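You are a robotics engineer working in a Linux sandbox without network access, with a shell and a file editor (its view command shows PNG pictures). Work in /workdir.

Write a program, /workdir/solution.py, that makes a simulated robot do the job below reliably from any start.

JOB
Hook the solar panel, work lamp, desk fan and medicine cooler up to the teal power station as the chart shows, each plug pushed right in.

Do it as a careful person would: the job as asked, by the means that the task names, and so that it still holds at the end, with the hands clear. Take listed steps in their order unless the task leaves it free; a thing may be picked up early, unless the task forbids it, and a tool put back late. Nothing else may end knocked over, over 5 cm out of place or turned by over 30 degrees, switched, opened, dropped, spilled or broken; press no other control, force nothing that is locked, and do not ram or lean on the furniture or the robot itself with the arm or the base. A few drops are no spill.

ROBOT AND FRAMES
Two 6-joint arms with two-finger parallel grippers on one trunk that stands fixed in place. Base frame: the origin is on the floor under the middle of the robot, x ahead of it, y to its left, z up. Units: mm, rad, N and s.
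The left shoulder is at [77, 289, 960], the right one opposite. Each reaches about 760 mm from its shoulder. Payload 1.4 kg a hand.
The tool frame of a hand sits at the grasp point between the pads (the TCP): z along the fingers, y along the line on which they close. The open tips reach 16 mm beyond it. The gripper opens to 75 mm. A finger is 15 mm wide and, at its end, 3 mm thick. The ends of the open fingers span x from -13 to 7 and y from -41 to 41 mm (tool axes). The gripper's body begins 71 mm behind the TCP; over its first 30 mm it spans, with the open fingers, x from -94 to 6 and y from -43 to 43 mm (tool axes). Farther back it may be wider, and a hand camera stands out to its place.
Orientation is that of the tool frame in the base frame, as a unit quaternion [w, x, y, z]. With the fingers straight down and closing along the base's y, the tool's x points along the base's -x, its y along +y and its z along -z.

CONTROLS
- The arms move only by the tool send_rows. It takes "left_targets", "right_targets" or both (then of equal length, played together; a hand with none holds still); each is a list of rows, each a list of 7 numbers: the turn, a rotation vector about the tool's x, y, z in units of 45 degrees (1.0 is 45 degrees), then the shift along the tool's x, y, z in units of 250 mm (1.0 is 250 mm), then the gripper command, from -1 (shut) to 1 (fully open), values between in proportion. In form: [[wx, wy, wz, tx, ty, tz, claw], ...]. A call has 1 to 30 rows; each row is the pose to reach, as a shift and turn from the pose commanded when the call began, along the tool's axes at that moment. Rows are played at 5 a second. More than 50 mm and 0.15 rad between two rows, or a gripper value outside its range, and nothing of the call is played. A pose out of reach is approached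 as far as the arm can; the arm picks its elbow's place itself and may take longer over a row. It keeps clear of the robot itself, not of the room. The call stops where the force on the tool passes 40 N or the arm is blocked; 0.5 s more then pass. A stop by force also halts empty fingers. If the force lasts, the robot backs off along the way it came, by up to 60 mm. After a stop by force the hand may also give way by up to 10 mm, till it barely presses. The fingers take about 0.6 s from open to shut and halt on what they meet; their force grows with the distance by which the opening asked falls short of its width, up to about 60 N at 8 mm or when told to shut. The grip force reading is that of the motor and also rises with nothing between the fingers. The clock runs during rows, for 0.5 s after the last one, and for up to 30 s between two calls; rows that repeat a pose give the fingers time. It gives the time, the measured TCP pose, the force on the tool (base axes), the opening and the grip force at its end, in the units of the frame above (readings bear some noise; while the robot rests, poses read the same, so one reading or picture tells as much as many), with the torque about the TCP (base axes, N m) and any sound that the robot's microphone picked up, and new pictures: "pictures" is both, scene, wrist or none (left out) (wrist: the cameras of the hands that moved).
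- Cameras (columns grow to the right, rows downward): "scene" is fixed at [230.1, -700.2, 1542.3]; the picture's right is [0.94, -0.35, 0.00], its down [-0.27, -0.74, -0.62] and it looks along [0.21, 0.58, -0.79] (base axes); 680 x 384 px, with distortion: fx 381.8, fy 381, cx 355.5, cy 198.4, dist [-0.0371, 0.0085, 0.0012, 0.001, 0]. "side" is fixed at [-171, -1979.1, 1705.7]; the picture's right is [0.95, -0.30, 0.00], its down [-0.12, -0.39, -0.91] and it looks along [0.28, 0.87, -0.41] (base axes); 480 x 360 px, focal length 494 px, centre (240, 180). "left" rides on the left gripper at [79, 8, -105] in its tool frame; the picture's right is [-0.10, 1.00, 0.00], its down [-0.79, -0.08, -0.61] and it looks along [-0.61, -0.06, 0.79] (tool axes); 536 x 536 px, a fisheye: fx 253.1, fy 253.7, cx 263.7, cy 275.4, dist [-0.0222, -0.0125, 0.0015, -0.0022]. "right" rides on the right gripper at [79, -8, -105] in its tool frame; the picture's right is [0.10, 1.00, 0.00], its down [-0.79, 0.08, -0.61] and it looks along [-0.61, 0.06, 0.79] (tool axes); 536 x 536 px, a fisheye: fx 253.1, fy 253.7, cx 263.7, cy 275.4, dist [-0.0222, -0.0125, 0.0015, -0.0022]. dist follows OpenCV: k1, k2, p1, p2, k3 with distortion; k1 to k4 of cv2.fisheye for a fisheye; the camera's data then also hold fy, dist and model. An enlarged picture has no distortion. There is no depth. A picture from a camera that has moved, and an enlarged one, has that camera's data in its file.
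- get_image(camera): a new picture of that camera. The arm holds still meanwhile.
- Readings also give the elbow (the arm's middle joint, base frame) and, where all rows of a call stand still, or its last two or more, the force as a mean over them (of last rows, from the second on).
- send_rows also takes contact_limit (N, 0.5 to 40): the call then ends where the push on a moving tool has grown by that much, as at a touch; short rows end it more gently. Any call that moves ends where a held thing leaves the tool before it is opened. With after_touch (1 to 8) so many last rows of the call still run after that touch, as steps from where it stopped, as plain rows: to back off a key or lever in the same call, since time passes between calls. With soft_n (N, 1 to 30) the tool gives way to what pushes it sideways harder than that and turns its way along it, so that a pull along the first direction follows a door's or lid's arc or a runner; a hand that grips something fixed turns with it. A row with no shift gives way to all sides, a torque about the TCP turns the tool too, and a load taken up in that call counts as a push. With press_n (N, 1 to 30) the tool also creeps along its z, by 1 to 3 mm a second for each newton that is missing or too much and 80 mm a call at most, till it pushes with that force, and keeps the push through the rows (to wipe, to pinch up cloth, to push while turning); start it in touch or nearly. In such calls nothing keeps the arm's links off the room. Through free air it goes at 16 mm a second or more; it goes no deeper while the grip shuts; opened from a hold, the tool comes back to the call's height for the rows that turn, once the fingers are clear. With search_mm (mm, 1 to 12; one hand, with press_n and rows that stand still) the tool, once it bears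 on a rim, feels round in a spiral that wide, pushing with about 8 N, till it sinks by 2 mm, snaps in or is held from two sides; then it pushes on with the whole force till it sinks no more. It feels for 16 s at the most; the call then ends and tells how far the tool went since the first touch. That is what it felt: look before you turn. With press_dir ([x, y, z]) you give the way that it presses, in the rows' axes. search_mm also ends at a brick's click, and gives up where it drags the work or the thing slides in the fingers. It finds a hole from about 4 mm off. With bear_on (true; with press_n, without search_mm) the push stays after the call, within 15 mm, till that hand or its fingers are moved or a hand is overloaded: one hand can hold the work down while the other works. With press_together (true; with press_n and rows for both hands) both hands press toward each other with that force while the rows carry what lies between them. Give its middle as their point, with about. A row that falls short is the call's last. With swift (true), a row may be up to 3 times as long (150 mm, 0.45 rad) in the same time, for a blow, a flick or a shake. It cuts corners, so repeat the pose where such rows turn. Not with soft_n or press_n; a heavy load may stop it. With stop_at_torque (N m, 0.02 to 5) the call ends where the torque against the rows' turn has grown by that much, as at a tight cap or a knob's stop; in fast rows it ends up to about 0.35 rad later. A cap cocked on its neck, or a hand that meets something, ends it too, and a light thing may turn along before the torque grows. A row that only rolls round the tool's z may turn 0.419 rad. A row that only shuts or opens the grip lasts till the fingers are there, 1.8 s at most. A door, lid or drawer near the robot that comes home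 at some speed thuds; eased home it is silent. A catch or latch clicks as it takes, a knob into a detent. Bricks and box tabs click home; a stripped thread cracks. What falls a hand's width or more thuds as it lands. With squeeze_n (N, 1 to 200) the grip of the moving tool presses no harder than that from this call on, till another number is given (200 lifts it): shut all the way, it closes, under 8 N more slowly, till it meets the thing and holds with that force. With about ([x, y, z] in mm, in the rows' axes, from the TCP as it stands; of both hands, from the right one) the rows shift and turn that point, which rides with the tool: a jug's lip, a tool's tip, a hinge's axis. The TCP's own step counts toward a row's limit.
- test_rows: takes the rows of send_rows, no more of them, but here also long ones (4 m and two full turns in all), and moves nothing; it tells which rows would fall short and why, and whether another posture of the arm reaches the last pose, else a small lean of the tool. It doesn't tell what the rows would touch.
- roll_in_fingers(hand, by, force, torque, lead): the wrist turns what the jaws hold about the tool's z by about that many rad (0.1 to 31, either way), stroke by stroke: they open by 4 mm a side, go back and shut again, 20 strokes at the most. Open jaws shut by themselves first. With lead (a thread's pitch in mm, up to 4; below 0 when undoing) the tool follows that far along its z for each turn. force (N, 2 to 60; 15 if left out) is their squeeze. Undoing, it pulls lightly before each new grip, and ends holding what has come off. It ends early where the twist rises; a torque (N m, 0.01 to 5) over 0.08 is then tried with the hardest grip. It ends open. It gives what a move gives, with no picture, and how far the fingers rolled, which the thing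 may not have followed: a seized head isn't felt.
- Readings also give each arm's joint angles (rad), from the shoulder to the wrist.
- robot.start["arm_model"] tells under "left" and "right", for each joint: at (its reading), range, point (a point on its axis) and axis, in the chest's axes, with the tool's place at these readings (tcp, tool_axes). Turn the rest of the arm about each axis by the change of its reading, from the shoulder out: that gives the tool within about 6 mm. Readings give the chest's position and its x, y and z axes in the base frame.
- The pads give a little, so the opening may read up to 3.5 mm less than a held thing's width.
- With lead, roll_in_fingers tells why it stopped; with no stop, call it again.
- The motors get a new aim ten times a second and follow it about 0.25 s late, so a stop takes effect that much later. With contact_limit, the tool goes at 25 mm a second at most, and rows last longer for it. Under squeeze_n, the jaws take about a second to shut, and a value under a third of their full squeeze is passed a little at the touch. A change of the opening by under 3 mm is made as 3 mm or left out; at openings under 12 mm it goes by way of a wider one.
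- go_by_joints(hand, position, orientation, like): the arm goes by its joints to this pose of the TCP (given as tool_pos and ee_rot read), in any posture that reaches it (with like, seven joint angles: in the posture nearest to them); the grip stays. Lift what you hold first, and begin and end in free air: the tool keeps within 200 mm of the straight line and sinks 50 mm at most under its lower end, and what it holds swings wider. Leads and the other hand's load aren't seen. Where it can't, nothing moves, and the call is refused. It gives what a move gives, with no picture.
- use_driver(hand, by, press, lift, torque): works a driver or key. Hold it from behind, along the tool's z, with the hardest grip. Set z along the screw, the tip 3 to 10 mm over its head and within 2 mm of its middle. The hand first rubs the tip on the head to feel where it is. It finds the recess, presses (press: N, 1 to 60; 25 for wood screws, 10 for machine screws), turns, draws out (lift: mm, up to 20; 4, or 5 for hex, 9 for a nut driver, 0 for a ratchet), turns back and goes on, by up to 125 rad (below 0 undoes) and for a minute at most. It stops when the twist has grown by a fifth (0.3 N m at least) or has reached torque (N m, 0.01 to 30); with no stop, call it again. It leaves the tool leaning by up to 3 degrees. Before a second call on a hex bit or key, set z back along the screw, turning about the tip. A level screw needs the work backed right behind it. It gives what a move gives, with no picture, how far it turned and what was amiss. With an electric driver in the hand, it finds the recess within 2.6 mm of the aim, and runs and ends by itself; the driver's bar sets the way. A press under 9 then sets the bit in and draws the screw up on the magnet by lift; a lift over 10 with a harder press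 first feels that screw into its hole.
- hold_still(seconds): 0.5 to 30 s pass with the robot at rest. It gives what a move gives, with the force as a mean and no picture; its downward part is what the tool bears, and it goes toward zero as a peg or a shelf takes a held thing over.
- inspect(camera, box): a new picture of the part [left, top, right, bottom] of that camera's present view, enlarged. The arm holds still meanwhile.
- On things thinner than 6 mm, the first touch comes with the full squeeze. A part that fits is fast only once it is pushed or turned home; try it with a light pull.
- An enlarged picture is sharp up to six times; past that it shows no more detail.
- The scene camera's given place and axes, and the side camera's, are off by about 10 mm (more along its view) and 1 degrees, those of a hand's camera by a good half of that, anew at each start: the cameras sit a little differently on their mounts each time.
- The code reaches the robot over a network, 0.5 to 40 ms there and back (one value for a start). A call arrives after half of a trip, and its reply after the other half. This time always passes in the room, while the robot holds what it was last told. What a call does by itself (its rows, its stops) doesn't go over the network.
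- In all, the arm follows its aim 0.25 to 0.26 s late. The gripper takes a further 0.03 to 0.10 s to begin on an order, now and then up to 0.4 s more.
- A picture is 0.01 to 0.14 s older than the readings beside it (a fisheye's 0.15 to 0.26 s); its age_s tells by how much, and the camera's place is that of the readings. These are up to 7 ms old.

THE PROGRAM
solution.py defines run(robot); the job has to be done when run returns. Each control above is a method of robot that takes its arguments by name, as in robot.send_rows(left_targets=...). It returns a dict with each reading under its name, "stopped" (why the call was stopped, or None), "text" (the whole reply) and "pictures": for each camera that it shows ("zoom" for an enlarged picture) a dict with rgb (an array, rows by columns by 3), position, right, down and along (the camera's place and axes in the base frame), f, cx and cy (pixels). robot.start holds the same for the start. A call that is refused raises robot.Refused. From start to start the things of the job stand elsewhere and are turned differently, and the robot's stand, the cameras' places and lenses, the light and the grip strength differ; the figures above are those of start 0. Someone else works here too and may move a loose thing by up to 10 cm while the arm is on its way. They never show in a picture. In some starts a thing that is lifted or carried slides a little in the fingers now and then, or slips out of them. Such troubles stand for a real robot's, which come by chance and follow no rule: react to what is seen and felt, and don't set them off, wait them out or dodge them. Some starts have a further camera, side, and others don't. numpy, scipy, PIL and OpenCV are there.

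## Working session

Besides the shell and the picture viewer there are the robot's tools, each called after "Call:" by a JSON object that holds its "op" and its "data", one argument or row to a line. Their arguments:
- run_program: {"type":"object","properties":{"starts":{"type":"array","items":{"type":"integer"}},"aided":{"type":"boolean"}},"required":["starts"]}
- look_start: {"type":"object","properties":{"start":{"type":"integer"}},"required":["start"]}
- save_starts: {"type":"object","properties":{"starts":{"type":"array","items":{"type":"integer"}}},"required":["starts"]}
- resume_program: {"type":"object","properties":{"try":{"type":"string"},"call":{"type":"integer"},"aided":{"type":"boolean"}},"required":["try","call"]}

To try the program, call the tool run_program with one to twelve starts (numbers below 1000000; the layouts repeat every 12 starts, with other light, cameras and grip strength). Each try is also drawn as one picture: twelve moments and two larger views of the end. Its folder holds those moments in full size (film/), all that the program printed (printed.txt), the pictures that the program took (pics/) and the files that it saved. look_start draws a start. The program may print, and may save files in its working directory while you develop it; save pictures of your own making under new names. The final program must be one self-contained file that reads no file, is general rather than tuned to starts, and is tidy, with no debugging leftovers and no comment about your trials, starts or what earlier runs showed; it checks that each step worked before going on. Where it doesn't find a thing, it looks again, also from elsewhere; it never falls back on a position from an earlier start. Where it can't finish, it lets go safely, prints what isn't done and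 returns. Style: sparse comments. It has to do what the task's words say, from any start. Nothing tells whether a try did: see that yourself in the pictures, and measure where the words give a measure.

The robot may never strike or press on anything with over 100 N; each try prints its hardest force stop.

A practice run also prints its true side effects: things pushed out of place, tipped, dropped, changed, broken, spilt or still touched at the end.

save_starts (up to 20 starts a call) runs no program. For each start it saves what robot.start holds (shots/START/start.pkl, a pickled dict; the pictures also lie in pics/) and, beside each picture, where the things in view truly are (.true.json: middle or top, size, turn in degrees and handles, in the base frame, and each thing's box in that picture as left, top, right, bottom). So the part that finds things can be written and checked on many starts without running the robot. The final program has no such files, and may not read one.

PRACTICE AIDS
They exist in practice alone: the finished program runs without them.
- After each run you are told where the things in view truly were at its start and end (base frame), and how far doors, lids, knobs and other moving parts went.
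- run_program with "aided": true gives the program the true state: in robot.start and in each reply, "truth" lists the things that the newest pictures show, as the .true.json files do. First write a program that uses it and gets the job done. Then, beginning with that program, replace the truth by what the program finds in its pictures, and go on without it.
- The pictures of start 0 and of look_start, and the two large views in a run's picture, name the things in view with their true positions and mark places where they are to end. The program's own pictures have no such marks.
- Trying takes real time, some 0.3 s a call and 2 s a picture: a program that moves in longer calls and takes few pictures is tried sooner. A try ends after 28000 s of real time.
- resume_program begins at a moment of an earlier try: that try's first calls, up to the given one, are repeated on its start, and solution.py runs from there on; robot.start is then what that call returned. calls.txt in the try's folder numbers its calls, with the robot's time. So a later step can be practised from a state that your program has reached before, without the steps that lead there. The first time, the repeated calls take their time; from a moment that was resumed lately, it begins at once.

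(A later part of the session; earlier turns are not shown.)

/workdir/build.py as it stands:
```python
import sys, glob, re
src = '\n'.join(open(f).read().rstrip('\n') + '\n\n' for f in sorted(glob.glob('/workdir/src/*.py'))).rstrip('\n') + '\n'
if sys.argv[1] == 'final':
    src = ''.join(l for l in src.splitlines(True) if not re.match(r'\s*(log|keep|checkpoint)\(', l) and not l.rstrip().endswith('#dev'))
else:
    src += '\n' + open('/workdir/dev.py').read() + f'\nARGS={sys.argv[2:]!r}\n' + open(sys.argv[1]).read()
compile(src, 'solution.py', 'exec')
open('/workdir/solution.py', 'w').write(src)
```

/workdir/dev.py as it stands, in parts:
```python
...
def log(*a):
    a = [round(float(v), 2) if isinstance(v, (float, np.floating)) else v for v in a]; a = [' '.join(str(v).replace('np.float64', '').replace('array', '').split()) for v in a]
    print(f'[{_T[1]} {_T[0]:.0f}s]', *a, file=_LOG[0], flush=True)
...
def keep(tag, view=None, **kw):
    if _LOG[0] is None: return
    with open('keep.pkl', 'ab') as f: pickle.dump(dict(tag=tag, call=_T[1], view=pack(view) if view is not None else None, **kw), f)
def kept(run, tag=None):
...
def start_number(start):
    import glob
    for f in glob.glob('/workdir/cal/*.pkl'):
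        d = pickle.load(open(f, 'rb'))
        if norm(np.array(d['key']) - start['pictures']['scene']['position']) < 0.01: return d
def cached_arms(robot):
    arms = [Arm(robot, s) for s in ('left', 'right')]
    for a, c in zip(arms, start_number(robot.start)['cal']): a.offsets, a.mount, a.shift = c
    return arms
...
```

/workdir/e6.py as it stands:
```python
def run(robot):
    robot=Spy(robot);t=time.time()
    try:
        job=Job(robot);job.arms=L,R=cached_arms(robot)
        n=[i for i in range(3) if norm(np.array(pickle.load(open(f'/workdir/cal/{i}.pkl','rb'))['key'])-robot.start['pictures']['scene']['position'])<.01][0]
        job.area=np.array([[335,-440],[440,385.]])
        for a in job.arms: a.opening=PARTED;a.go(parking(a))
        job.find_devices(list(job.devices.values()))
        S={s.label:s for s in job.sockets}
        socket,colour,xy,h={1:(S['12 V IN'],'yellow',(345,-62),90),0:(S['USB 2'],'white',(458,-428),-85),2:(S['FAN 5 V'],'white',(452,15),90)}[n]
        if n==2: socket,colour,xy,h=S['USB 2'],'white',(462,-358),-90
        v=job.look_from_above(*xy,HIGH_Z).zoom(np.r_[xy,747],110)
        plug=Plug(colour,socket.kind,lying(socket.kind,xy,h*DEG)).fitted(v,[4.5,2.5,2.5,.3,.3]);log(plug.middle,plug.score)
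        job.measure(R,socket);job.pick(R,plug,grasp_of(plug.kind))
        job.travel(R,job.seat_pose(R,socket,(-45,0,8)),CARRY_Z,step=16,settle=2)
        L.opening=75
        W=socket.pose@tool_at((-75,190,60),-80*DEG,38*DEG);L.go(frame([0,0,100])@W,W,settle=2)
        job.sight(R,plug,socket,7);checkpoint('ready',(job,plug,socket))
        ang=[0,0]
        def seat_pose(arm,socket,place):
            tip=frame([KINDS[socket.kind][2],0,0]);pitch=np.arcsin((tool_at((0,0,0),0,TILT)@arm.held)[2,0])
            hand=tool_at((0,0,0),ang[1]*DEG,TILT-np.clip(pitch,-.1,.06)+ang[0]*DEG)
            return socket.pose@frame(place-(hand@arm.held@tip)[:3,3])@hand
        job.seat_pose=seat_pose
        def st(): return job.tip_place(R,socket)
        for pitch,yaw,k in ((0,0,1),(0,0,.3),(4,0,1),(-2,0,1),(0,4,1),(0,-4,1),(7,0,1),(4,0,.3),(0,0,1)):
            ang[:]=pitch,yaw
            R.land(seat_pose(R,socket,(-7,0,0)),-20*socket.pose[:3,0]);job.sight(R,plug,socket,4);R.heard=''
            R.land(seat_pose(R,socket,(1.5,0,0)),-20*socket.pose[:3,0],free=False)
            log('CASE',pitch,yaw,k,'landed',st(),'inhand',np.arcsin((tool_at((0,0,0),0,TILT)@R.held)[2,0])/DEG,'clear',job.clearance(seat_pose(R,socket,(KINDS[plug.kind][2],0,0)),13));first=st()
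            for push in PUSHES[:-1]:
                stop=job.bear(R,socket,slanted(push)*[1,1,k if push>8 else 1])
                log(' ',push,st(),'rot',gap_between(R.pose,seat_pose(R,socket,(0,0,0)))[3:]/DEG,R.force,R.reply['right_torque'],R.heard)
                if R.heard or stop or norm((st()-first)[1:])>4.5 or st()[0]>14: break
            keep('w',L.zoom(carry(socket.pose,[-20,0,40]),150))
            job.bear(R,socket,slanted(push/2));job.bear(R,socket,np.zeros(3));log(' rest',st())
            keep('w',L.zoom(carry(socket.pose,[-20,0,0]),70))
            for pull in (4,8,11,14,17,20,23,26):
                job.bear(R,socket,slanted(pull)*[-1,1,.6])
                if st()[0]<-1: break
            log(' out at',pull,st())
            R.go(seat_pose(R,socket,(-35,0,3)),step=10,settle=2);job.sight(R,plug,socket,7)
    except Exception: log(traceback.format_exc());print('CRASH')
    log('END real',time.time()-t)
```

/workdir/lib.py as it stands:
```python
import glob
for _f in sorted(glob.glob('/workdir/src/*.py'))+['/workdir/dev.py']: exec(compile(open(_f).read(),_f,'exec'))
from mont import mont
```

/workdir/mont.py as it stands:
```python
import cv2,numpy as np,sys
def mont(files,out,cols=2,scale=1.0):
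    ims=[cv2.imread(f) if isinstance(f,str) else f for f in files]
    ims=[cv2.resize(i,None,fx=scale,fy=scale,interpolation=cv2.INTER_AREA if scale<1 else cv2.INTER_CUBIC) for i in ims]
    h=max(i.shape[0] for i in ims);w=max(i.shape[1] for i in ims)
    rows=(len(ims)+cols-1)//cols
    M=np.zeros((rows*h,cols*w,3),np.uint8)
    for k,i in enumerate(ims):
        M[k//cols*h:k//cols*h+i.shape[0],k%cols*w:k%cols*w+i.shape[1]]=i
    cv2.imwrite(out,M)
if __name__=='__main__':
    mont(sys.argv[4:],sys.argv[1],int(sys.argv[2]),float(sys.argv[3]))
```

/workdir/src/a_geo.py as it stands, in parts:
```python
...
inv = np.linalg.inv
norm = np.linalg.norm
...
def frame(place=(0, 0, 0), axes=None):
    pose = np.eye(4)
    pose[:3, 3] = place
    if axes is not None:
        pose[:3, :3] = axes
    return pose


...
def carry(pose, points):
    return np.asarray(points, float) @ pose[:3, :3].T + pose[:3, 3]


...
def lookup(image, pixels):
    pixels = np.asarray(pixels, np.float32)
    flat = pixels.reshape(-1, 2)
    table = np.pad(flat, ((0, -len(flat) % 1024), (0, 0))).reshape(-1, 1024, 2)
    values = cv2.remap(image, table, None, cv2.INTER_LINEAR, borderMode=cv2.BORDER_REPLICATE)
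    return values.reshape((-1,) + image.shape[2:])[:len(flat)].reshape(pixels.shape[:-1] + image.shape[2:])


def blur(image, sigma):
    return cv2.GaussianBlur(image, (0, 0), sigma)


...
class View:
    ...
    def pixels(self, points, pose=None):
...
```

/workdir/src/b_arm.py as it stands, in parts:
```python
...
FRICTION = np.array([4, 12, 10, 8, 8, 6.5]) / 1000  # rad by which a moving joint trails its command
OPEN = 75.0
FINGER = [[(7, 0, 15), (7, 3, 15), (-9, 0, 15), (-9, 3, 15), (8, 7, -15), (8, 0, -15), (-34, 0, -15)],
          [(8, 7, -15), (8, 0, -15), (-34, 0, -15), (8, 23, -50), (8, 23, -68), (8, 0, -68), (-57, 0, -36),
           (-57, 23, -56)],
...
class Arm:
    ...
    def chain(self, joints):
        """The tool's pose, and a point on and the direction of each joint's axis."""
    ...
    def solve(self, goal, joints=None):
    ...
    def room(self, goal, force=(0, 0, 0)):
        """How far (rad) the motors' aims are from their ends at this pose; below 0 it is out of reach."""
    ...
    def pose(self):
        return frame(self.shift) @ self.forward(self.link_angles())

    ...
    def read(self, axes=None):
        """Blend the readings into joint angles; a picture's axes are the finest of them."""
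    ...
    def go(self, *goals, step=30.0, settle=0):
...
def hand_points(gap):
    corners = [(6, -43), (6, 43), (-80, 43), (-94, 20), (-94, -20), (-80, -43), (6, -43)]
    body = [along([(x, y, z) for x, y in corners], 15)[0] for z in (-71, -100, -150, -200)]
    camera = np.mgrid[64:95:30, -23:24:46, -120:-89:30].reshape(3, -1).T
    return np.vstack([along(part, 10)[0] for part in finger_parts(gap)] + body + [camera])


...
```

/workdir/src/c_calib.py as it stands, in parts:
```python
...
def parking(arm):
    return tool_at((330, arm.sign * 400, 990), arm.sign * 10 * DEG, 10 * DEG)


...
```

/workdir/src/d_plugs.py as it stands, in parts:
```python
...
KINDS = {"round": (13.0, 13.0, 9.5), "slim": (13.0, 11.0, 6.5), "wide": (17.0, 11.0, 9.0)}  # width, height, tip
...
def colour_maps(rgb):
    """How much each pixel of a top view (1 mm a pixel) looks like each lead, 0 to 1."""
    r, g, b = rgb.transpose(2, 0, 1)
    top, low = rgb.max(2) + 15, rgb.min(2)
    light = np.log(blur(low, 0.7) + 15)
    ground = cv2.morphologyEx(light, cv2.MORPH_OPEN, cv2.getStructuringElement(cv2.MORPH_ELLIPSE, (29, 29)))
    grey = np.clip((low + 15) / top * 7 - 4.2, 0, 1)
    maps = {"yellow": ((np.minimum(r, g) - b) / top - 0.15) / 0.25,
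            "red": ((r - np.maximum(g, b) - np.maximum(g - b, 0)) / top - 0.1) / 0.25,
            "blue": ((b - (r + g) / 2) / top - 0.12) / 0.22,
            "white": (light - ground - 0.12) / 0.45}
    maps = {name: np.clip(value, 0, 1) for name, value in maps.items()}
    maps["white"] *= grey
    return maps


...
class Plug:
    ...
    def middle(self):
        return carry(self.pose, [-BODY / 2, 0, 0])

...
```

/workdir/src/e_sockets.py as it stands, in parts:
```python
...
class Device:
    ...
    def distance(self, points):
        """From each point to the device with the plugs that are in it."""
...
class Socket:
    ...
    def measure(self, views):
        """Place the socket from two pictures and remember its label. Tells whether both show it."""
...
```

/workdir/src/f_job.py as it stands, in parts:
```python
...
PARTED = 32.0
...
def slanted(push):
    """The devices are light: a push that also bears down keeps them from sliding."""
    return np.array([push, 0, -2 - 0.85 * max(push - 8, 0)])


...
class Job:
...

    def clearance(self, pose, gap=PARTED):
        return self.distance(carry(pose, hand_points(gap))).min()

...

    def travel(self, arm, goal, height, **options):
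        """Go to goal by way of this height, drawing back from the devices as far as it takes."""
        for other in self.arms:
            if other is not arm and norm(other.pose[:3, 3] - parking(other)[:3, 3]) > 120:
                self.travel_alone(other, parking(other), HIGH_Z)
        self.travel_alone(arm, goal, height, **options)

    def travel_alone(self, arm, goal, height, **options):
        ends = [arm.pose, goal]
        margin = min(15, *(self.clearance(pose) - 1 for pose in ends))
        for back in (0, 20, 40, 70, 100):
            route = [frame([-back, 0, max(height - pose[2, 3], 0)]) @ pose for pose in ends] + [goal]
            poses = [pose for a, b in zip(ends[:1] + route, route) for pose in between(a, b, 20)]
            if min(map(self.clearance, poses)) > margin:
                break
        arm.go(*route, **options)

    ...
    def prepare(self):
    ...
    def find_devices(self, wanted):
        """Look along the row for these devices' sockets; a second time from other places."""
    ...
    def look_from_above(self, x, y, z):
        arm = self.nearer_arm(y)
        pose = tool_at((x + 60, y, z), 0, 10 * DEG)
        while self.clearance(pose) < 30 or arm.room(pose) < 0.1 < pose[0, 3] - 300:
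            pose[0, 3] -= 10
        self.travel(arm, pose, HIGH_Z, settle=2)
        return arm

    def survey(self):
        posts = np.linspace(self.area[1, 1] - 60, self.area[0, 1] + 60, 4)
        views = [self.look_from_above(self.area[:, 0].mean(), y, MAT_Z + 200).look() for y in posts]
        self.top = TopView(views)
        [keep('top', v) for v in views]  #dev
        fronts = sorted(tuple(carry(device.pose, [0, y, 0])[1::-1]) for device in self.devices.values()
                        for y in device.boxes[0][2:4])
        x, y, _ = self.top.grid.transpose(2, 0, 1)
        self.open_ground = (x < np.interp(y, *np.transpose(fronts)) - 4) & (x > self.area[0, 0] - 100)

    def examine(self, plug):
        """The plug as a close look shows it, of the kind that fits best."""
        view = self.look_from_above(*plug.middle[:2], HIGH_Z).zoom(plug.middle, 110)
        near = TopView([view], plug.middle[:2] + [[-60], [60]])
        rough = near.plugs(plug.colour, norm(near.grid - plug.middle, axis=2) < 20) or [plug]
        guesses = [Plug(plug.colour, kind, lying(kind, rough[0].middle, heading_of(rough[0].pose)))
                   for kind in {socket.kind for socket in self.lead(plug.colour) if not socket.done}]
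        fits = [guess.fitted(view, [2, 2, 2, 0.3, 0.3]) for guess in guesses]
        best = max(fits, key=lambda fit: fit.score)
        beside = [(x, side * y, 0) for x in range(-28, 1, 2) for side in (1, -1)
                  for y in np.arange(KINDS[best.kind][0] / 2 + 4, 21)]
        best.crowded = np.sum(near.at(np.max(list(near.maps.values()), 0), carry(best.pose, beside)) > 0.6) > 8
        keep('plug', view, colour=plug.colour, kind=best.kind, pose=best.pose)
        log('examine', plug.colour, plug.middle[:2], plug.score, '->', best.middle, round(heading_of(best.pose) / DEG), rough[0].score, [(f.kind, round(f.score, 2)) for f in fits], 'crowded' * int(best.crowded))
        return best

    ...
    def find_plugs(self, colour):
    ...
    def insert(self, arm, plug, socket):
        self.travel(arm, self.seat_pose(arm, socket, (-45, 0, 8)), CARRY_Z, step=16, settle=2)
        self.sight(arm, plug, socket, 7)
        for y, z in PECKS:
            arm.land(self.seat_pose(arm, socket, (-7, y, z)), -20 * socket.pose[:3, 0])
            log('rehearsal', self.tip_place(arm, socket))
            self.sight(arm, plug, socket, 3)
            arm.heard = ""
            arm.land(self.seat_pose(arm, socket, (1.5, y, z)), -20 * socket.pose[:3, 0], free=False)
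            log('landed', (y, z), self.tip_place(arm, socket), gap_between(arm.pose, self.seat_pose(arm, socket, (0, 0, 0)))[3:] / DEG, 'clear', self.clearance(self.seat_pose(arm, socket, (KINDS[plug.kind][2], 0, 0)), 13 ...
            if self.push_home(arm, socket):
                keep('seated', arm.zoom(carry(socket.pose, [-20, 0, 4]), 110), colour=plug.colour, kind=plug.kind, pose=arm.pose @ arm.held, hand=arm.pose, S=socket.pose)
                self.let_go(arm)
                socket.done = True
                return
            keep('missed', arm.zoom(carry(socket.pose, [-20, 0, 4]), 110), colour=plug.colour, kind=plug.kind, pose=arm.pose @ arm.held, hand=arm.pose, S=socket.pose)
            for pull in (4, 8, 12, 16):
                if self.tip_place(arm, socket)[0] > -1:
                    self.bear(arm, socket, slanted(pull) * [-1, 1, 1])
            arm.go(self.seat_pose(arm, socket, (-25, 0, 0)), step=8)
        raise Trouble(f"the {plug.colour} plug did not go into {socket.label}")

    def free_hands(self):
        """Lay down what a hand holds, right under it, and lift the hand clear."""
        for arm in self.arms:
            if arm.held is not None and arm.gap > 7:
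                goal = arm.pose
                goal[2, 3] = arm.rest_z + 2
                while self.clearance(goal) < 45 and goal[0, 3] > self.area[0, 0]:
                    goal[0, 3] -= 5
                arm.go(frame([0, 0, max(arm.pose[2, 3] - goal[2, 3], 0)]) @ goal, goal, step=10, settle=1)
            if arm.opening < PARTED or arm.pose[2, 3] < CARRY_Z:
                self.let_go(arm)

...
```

View /workdir/v/a.png

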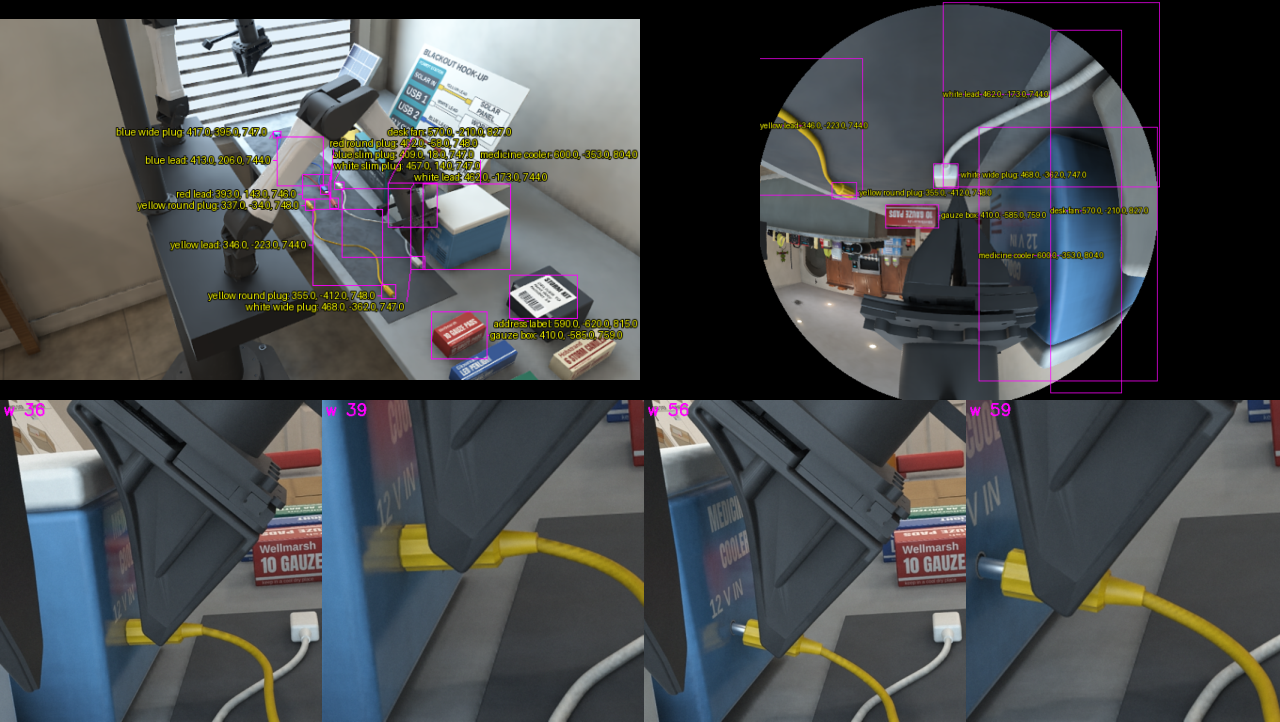

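```bash
cd /workdir; cat > ed.py <<'E'
def edit(name,*pairs):
    import glob
    p=glob.glob(f'/workdir/src/{name}_*.py')[0] if len(name)==1 else '/workdir/'+name;s=open(p).read()
    for pr in pairs:
        if len(pr)==3:
            a=s.index(pr[0]);b=s.index(pr[1],a) if pr[1] else len(s);s=s[:a]+pr[2]+s[b:]
        else:
            assert pr[0] in s,pr[0]
            s=s.replace(*pr)
    open(p,'w').write(s)
E
python3 - <<'E'
from ed import edit
edit('d',('''    light = np.log(blur(low, 0.7) + 15)
    ground = cv2.morphologyEx(light, cv2.MORPH_OPEN,''','''    light = np.log(blur(top, 0.7))
    ground = cv2.morphologyEx(light, cv2.MORPH_OPEN,'''))
edit('f',('    def clearance(','    def travel(','''    def clearance(self, arm, pose):
        """From the hand at this pose, and from its wrist, to the nearest device."""
        wrist = arm.chain(arm.solve(frame(-arm.shift) @ pose))[1][3:5] + arm.shift
        distances = self.distance(np.vstack([wrist, carry(pose, hand_points(PARTED))]))
        return min(distances[:2].min() - WRIST_RADIUS, distances[2:].min())

    def can(self, arm, pose):
        return arm.room(pose) > 0.08 and all(arm.room(lifted) > 0.03 and self.clearance(arm, lifted) > 5
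                                             for lifted in (pose, frame([0, 0, 55]) @ pose))

'''),("self.clearance(pose) - 1","self.clearance(arm, pose) - 1"),("if min(map(self.clearance, poses)) > margin:","if all(self.clearance(arm, pose) > margin for pose in poses):"),
("self.clearance(pose) < 30","self.clearance(arm, pose) < 30"),("self.clearance(goal) < 45","self.clearance(arm, goal) < 45"),
("self.clearance(self.seat_pose(arm, socket, (KINDS[plug.kind][2], 0, 0)), 13)","self.clearance(arm, self.seat_pose(arm, socket, (KINDS[plug.kind][2], 0, 0)))"),
("[2, 2, 2, 0.3, 0.3]","[4.5, 2, 2, 0.3, 0.3]"),
("(x > self.area[0, 0] - 100)","(x > self.area[0, 0] - 80)\n        self.open_ground &= (y > self.area[0, 1] - 110) & (y < self.area[1, 1] + 110)"))
edit('b',("OPEN = 75.0\n","OPEN = 75.0\nWRIST_RADIUS = 55\n"))
edit('e6.py',("        job=Job(robot);job.arms","        job.measure(R,socket)","""        job=Job(robot);L,R=job.arms;keep('start',start=robot.start)
        if start_number(robot.start):
            job.arms=L,R=cached_arms(robot);job.area=np.array([[335,-440],[440,385.]])
            for a in job.arms: a.opening=PARTED;a.go(parking(a))
        else: job.prepare()
        job.find_devices(list(job.devices.values()))
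        S={s.label:s for s in job.sockets}
        socket,colour=(S['12 V IN'],'yellow') if start_number(robot.start) else (S['USB 2'],'white') if job.station.pose[0,3]>490 else (S['FAN 5 V'],'white')
        job.survey();plug=max([p for p in job.find_plugs(colour) if p.kind==socket.kind],key=lambda p:p.middle[1])
"""),("job.clearance(seat_pose(R,socket,(KINDS[plug.kind][2],0,0)),13)","job.clearance(R,seat_pose(R,socket,(KINDS[plug.kind][2],0,0)))"),
("slanted(pull)*[-1,1,.6]","np.array([-pull,0,-2.])"),("(4,8,11,14,17,20,23,26)","(4,8,11,13,15,17,19,21,23)"),
("((0,0,1),(0,0,.3),(4,0,1),(-2,0,1),(0,4,1),(0,-4,1),(7,0,1),(4,0,.3),(0,0,1))","((0,0,1),(3,0,1),(0,3,1),(0,-3,1),(-2,0,1),(6,0,1),(0,6,1),(0,-6,1),(-4,0,1),(-6,0,1))"),
("norm((st()-first)[1:])>4.5","norm((st()-first)[1:])>3.5"))
E
python3 build.py e6.py
```

```text
(no output)
```

Call:
{"op": "run_program", "data": {
  "starts": [1,13,8],
  "aided": true
}}

```text
start 1: the program ran to its end; ended at 267 s after 181 calls; force stops 1, the hardest at 40 N; side effects: pw yellow lead a is still touched; picture: runs/017_start1/film.png
truly, at the start (base frame, mm): yellow lead middle [350.0, -252.0, 744.0]; yellow round plug middle [351.0, -63.0, 748.0], turned 0.0 degrees; yellow round plug middle [349.0, -441.0, 748.0], turned 180.0 degrees; white lead middle [425.0, -243.0, 744.0]; white slim plug middle [428.0, -56.0, 747.0], turned -1.0 degrees; white wide plug middle [422.0, -432.0, 747.0], turned 179.0 degrees; blue lead middle [421.0, 198.0, 744.0]; blue wide plug middle [418.0, 387.0, 747.0], turned 1.0 degrees; blue slim plug middle [424.0, 11.0, 747.0], turned -179.0 degrees; red lead middle [353.0, 196.0, 744.0]; red round plug middle [355.0, 385.0, 748.0], turned -1.0 degrees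; red round plug middle [350.0, 7.0, 748.0], turned 179.0 degrees; teal power station middle [579.0, -30.0, 819.0], turned -90.0 degrees; desk fan middle [592.0, -212.0, 827.0], turned -86.0 degrees; work lamp middle [613.0, 138.0, 814.0], turned -90.0 degrees; medicine cooler middle [598.0, -370.0, 804.0], turned -92.0 degrees
truly, at the end (base frame, mm): yellow lead middle [386.0, -308.0, 749.0]; yellow round plug middle [444.0, -345.0, 768.0], turned -95.0 degrees; yellow round plug middle [345.0, -453.0, 749.0], turned -164.0 degrees; white lead middle [395.0, -240.0, 744.0]; white slim plug middle [428.0, -56.0, 747.0], turned -1.0 degrees; white wide plug middle [415.0, -437.0, 747.0], turned -149.0 degrees; blue lead middle [421.0, 198.0, 744.0]; blue wide plug middle [418.0, 387.0, 747.0], turned 1.0 degrees; blue slim plug middle [424.0, 11.0, 747.0], turned -179.0 degrees; red lead middle [353.0, 196.0, 744.0]; red round plug middle [355.0, 385.0, 748.0], turned -1.0 degrees; red round plug middle [350.0, 7.0, 748.0], turned 179.0 degrees; desk fan middle [592.0, -212.0, 827.0], turned -86.0 degrees; medicine cooler middle [608.0, -370.0, 804.0], turned -94.0 degrees; teal power station middle [579.0, -30.0, 819.0], turned -90.0 degrees; gauze box middle [410.0, -585.0, 759.0], turned 3.0 degrees

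start 13: the program ran to its end; ended at 416 s after 284 calls; force stops 0; side effects: pw white lead b is still touched; picture: runs/017_start13/film.png
truly, at the start (base frame, mm): yellow lead middle [350.0, -252.0, 744.0]; yellow round plug middle [351.0, -63.0, 748.0], turned 0.0 degrees; yellow round plug middle [349.0, -441.0, 748.0], turned 180.0 degrees; white lead middle [425.0, -243.0, 744.0]; white slim plug middle [428.0, -56.0, 747.0], turned -1.0 degrees; white wide plug middle [422.0, -432.0, 747.0], turned 179.0 degrees; blue lead middle [421.0, 198.0, 744.0]; blue wide plug middle [418.0, 387.0, 747.0], turned 1.0 degrees; blue slim plug middle [424.0, 11.0, 747.0], turned -179.0 degrees; red lead middle [353.0, 196.0, 744.0]; red round plug middle [355.0, 385.0, 748.0], turned -1.0 degrees; red round plug middle [350.0, 7.0, 748.0], turned 179.0 degrees; desk fan middle [592.0, -212.0, 827.0], turned -86.0 degrees; medicine cooler middle [598.0, -370.0, 804.0], turned -92.0 degrees; teal power station middle [579.0, -30.0, 819.0], turned -90.0 degrees; work lamp middle [613.0, 138.0, 814.0], turned -90.0 degrees
truly, at the end (base frame, mm): yellow lead middle [350.0, -252.0, 744.0]; yellow round plug middle [351.0, -63.0, 748.0], turned 0.0 degrees; yellow round plug middle [349.0, -441.0, 748.0], turned 180.0 degrees; white lead middle [438.0, -115.0, 755.0]; white slim plug middle [375.0, -73.0, 747.0], turned 35.0 degrees; white wide plug middle [443.0, -60.0, 774.0], turned -90.0 degrees; blue lead middle [421.0, 198.0, 744.0]; blue wide plug middle [418.0, 387.0, 747.0], turned 1.0 degrees; blue slim plug middle [424.0, 11.0, 747.0], turned -179.0 degrees; red lead middle [353.0, 196.0, 744.0]; red round plug middle [355.0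, 385.0, 748.0], turned -1.0 degrees; red round plug middle [350.0, 7.0, 748.0], turned 179.0 degrees; teal power station middle [579.0, -30.0, 819.0], turned -90.0 degrees; work lamp middle [613.0, 138.0, 814.0], turned -90.0 degrees; desk fan middle [592.0, -212.0, 827.0], turned -86.0 degrees; solar panel middle [637.0, 301.0, 883.0], turned -93.0 degrees

start 8: the program ran to its end; ended at 182 s after 113 calls; force stops 1, the hardest at 64 N; side effects: pw station is still touched; pw white lead a is still touched; picture: runs/017_start8/film.png
truly, at the start (base frame, mm): yellow lead middle [314.0, -253.0, 744.0]; yellow round plug middle [289.0, -65.0, 748.0], turned 8.0 degrees; yellow round plug middle [339.0, -440.0, 748.0], turned -172.0 degrees; white lead middle [393.0, -231.0, 744.0]; white slim plug middle [398.0, -43.0, 747.0], turned -2.0 degrees; white wide plug middle [387.0, -419.0, 747.0], turned 178.0 degrees; blue lead middle [374.0, 203.0, 744.0]; blue wide plug middle [383.0, 392.0, 747.0], turned -3.0 degrees; blue slim plug middle [364.0, 16.0, 747.0], turned 177.0 degrees; red lead middle [292.0, 189.0, 744.0]; red round plug middle [294.0, 378.0, 748.0], turned -1.0 degrees; red round plug middle [290.0, 0.0, 748.0], turned 179.0 degrees; desk fan middle [569.0, -222.0, 827.0], turned -98.0 degrees; work lamp middle [540.0, 145.0, 814.0], turned -91.0 degrees; teal power station middle [527.0, -31.0, 819.0], turned -88.0 degrees; medicine cooler middle [578.0, -374.0, 804.0], turned -95.0 degrees
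truly, at the end (base frame, mm): yellow lead middle [314.0, -253.0, 744.0]; yellow round plug middle [289.0, -65.0, 748.0], turned 8.0 degrees; yellow round plug middle [339.0, -440.0, 748.0], turned -172.0 degrees; white lead middle [378.0, -259.0, 748.0]; white slim plug middle [445.0, -209.0, 774.0], turned -98.0 degrees; white wide plug middle [387.0, -419.0, 747.0], turned 178.0 degrees; blue lead middle [374.0, 203.0, 744.0]; blue wide plug middle [383.0, 392.0, 747.0], turned -3.0 degrees; blue slim plug middle [364.0, 16.0, 747.0], turned 177.0 degrees; red lead middle [292.0, 189.0, 744.0]; red round plug middle [294.0, 378.0, 748.0], turned -1.0 degrees; red round plug middle [290.0, 0.0, 748.0], turned 179.0 degrees; teal power station middle [527.0, -31.0, 819.0], turned -88.0 degrees; desk fan middle [569.0, -222.0, 827.0], turned -98.0 degrees; work lamp middle [540.0, 145.0, 814.0], turned -91.0 degrees; medicine cooler middle [578.0, -374.0, 804.0], turned -95.0 degrees
CRASH
```

```bash
cd /workdir; cat > t8.py <<'E'
import re,sys
for r in sys.argv[1:]:
    print('==',r);cur=''
    for l in open(f'runs/{r}/log.txt'):
        t=l.split('] ',1)[1].strip()
        m=re.match(r'(\d+) \[ ?(\S+) (\S+) (\S+) ?\] rot',t)
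        if m: cur+=f" {m[1]}:{float(m[2]):.1f}"+('*' if 'snap' in t else '');last=(m[3],m[4])
        elif t.startswith('CASE'): cur=t
        elif t.startswith('rest'): cur+=f' {last} '+t.split()[0]+t.replace('[',' ').split()[1]
        elif t.startswith('out at'): print(cur,t[:9])
        elif t.startswith(('Trace','REPLY','HELD','END','calib')) and 'pop' not in t: print(l[:60],l[60:].strip()[-230:])
E
python3 t8.py 017_start1 017_start13 017_start8; tail -12 runs/017_start8/log.txt | cut -c1-200
```

```text
== 017_start1
CASE 0 0 1 landed [ 0.1 -0.89 0.48] inhand 0.74 clear 4.99 6:1.9 9:3.7 12:5.3 15:7.1 18:10.2* ('0.22', '-0.16') rest11.46 out at 15
CASE 3 0 1 landed [ 2.05 -1.53 0.32] inhand 14.42 clear 5.0 6:3.4 9:4.0 12:4.2 15:4.0 18:4.0 21:3.9 24:4.2 27:4.8 ('0.64', '-3.71') rest6.12 out at 8 
[88 147s] REPLY send_rows ['stopped in row 2 (right hand): t he force on the tool passed its limit at 40 N (the readings are from after the stop); the commanded pose is now the measured one']
CASE 0 3 1 landed [ 1.59 -1.1 -0.42] inhand 19.82 clear -0.55 6:2.3 9:3.7 12:3.6 15:3.5 18:3.5 21:3.5 24:3.6 27:1.9 ('-2.05', '-5.69') rest6.49 out at 4 
CASE 0 -3 1 landed [ 1.94 -0.62 0.01] inhand 26.39 clear -1.59 6:4.8 9:5.4 12:5.5 15:5.5 18:5.5 21:5.5 24:5.5 27:13.3 ('3.33', '-3.55') rest13.09 out at 8 
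CASE -2 0 1 landed [1.61 1.54 0.39] inhand 35.76 clear -3.3 6:14.5 ('-1.35', '10.15') rest12.04 out at 4 
CASE 6 0 1 landed [-5.19 -0.88 -4.37] inhand 38.82 clear 1.66 6:13.7 ('-4.4', '13.74') rest12.43 out at 4 
CASE 0 6 1 landed [ 0.94 -0.2 0.01] inhand 38.22 clear -4.08 6:13.9 ('-2.25', '10.4') rest13.97 out at 4 
CASE 0 -6 1 landed [ 0.84 -1.41 0.05] inhand 38.7 clear -4.08 6:15.2 ('-2.66', '11.57') rest13.12 out at 4 
CASE -4 0 1 landed [1.98 0.02 0.8 ] inhand 37.79 clear -6.23 6:14.2 ('-2.37', '8.98') rest13.86 out at 4 
CASE -6 0 1 landed [ 0.91 -1.54 1.05] inhand 39.04 clear -7.61 6:15.2 ('-3.67', '10.97') rest14.04 out at 4 
[181 267s] END real 444.26
 
== 017_start13
[51 69s] calib 4081 0.16 1.73 [(([-0.82, 0.12, -0.11, 2.73,  -0.39, 0.13]), ([ 76.17, 8.75, -113.81]), ([ 3.85, -5.26, 0.32])), (([ 1.09, 0.25, -0.1 , 2.15, 1.31, -2.62]), ([ 76.74, -7.64, -99.57]), ([10.41, -1.29, 1.64]))]
CASE 0 0 1 landed [ 0.16 0.23 -0.22] inhand -0.22 clear 8.39 6:2.2 9:3.4 12:4.5 15:5.5 18:6.6 21:10.1* ('-1.95', '-0.64') rest11.69 out at 17
CASE 3 0 1 landed [ 1.3 -0.15 -1.03] inhand -0.17 clear 12.14 6:2.8 9:3.7 12:4.7 15:4.9 18:5.1 21:5.6 24:6.0 27:6.3 30:6.6 ('-3.04', '-1.85') rest7.46 out at 13
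CASE 0 3 1 landed [1.08 1. 1.05] inhand -1.04 clear 8.87 6:1.5 9:3.1 12:4.1 15:5.4 18:6.2 21:6.7 24:10.3* ('-1.5', '-0.34') rest11.62 out at 17
CASE 0 -3 1 landed [0.6 1.54 0.14] inhand 3.35 clear 2.85 6:2.2 9:3.7 12:5.1 15:6.1 18:8.2 21:10.1* ('-1.87', '-0.46') rest11.69 out at 17
CASE -2 0 1 landed [ 0.97 1.04 -0.53] inhand 10.28 clear 2.03 6:3.1 9:5.1 12:6.3 15:6.7 18:7.1 21:7.2 24:7.5 27:7.9 30:8.3 ('-2.63', '-3.08') rest9.79 out at 17
CASE 6 0 1 landed [0.41 1.63 0.83] inhand 11.44 clear 11.3 6:3.9 9:4.4 12:5.9 15:6.5 18:6.6 21:6.8 24:7.1 27:7.1 ('-1.92', '-0.84') rest8.28 out at 8 
CASE 0 6 1 landed [0.47 1.49 0.15] inhand 10.18 clear 4.74 6:4.1 9:4.4 12:4.7 15:7.2 18:7.6 21:8.0 24:8.4 27:8.4 30:8.5 ('-0.98', '-2.11') rest9.74 out at 8 
CASE 0 -6 1 landed [ 1.68 2.02 -0.8 ] inhand 8.61 clear 6.17 6:5.6 9:5.7 12:7.5 15:9.5 18:10.0 21:10.2 24:10.6 27:10.8 30:11.4 ('-0.39', '-4.85') rest12.54 out at 19
CASE -4 0 1 landed [ 0.73 0.84 -0.45] inhand 13.54 clear 2.88 6:7.1 ('0.79', '3.5') rest6.84 out at 4 
CASE -6 0 1 landed [0.53 1.18 0.46] inhand 13.93 clear 0.61 6:7.7 ('2.05', '4.83') rest8.17 out at 4 
[284 416s] END real 570.27
 
== 017_start8
[51 69s] calib 3224 0.16 1.75 [(([ 0.2 , -0.32, -0.02, 4.17, -1.11, 0.96]), ([ 79.28, 3.31, -101.32]), ([18.43, 0.27, -1.96])), (([ 0.33, -0.16, 0.52, 0.2 , 2.24, 1.06]), ([ 77.83, -10.67, -110.8 ]), ([ 0.65, -0.72, 2.35]))]
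CASE 0 0 1 landed [-0.38 0.46 -0.38] inhand -0.98 clear 8.16 6:0.1 9:1.4 12:1.9 15:2.6 18:3.5 21:5.4 24:7.2* ('-0.61', '-1.64') rest8.61 out at 21
[113 182s] Traceback (most recent call last): File "solution 10,settle=2);job.sight(R,plug,socket,7) ~~~~~~~~~^^^^^^^^^^^^^^^^^ File "solution.py", line 1248, in sight raise Trouble(f"the {plug.colour} plug has slid in the fingers") <run_path>.Trouble: the white plug has slid in the fingers
[113 182s] END real 201.77
 
[93 158s]  9 [ 1.42 0.38 -0.43] rot [ 0.27 -0.35 0.1 ] [-6.46 1.17 -0.95] [0.02, 0.07, 0.01] 
[94 159s]  12 [ 1.94 0.12 -0.74] rot [ 0.24 -0.42 0.03] [-9.83 1.38 2.64] [0.02, 0.06, 0.02] 
[95 160s]  15 [ 2.6 0.08 -1.02] rot [ 0.2 -0.46 -0.04] [-14.01 1.43 5.5 ] [0.02, -0.03, 0.01] 
[96 162s]  18 [ 3.5 -0.14 -1.06] rot [ 0.19 -0.42 -0.09] [-15.95 2.24 5.24] [0.0, -0.02, -0.01] 
[97 163s]  21 [ 5.43 -0.42 -1.19] rot [ 0.32 -0.8 -0.23] [-16.34 3. 8.41] [-0.02, 0.03, 0.05] 
[98 164s]  24 [ 7.19 -0.61 -1.64] rot [ 0.26 -0.86 -0.25] [-21.58 3.05 11.96] [-0.01, -0.08, 0.05] snap
[101 167s] rest [ 8.61 -2.07 -0.35]
[110 179s] REPLY send_rows ['heard: pop', 'stopped in row 4 (right hand): the force on the tool passed its limit at 64 N (the readings are from after the stop); the commanded pose is now the measured 
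[111 180s] out at 21 [-44.34 -5.6 -30.97]
[113 182s] sight 0.48 [ 2.15 0.26 -2.86 -0. 12.62 0.38]
[113 182s] Traceback (most recent call last): File "solution.py", line 1474, in run R.go(seat_pose(R,socket,(-35,0,3)),step=10,settle=2);job.sight(R,plug,socket,7) ~~~~~~~~~^^^^^^^^^^^^^^^^^ File "sol
[113 182s] END real 201.77
```

```bash
cd /workdir
grep measure runs/017_start13/log.txt; grep -E "CASE|rest" runs/017_start13/log.txt | cut -c1-30 | head -12 | tr '\n' ' '; sed -n '/CASE 3 0 1/,/out at/p' runs/017_start13/log.txt | cut -c1-150
python3 - <<'E'
from lib import *
ks=kept('017_start13','w');S=kept('017_start13','own')[1]['S'];out=[]
for k in ks[:12]:
    v=k['view'];zz,xx=np.mgrid[13:-15:-.1,8:-45:-.1]
    im=np.ascontiguousarray(lookup(v.rgb,v.pixels(carry(S,np.dstack([xx,0*xx+8.5,zz]))))[...,::-1].astype(np.uint8))
    for j in range(30,280,50): cv2.line(im,(0,j),(530,j),(0,0,255),1)
    cv2.putText(im,str(k['call']),(5,25),0,0.9,(255,0,255),2);out.append(im)
print(carry(inv(S),v.pose[:3,3]))
mont(out,'v/a.png',4,.62)
E
```

```text
[80 130s] measure USB 2 [507.53 -55.37 776.95] [ 0.36 -1.2 -0.55] 0.4 0.95
[91 158s] CASE 0 0 1 landed [  [100 169s] rest [11.69 -2.59 0 [112 187s] CASE 3 0 1 landed [ [124 202s] rest [ 7.46 -2.58 0 [134 216s] CASE 0 3 1 landed [ [144 228s] rest [11.62 -1.6 1. [156 246s] CASE 0 -3 1 landed  [165 257s] rest [11.69 -2.45 1 [177 275s] CASE -2 0 1 landed  [189 290s] rest [ 9.79 -1.76 - [201 309s] CASE 6 0 1 landed [ [212 322s] rest [ 8.28 -1.99 1 [112 187s] CASE 3 0 1 landed [ 1.3 -0.15 -1.03] inhand -0.17 clear 12.14
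[113 189s]  6 [2.77 0.58 0.4 ] rot [ 0.21 -0.05 0.02] [-3.45 0.36 0.61] [-0.07, 0.05, -0.01] 
[114 190s]  9 [ 3.66 -0.02 0.35] rot [ 0.26 -0.2 -0.22] [-5.93 0.17 0.51] [-0.02, 0.1, 0.02] 
[115 191s]  12 [ 4.68 -0.66 -0.14] rot [ 0.36 -0.27 -0.25] [-9.15 0.62 2.6 ] [0.01, 0.03, -0.01] 
[116 192s]  15 [ 4.88 -1. -0.03] rot [ 0.29 -0.29 -0.22] [-11.66 0.75 4.72] [-0.05, -0.06, -0.03] 
[117 193s]  18 [ 5.08 -1.35 -0.42] rot [ 0.31 -0.29 -0.27] [-14.94 0.24 6.65] [-0.11, -0.09, -0.07] 
[118 194s]  21 [ 5.61 -1.84 -0.96] rot [ 0.25 -0.35 -0.18] [-18.59 0.81 9.95] [-0.17, -0.17, -0.06] 
[119 196s]  24 [ 6.01 -2.4 -1.33] rot [ 0.22 -0.31 -0.26] [-22. 0.87 12.18] [-0.11, -0.29, -0.07] 
[120 197s]  27 [ 6.29 -2.68 -1.59] rot [ 0.16 -0.33 -0.2 ] [-24.84 -0.09 14.92] [-0.13, -0.29, -0.14] 
[121 198s]  30 [ 6.56 -3.04 -1.85] rot [ 0.11 -0.36 -0.23] [-26.24 1.04 17.85] [-0.22, -0.35, -0.07] 
[124 202s] rest [ 7.46 -2.58 0.38]
[129 208s] out at 13 [-34.34 -2.48 -27.92]
[-88.18 321.16 109.06]
```

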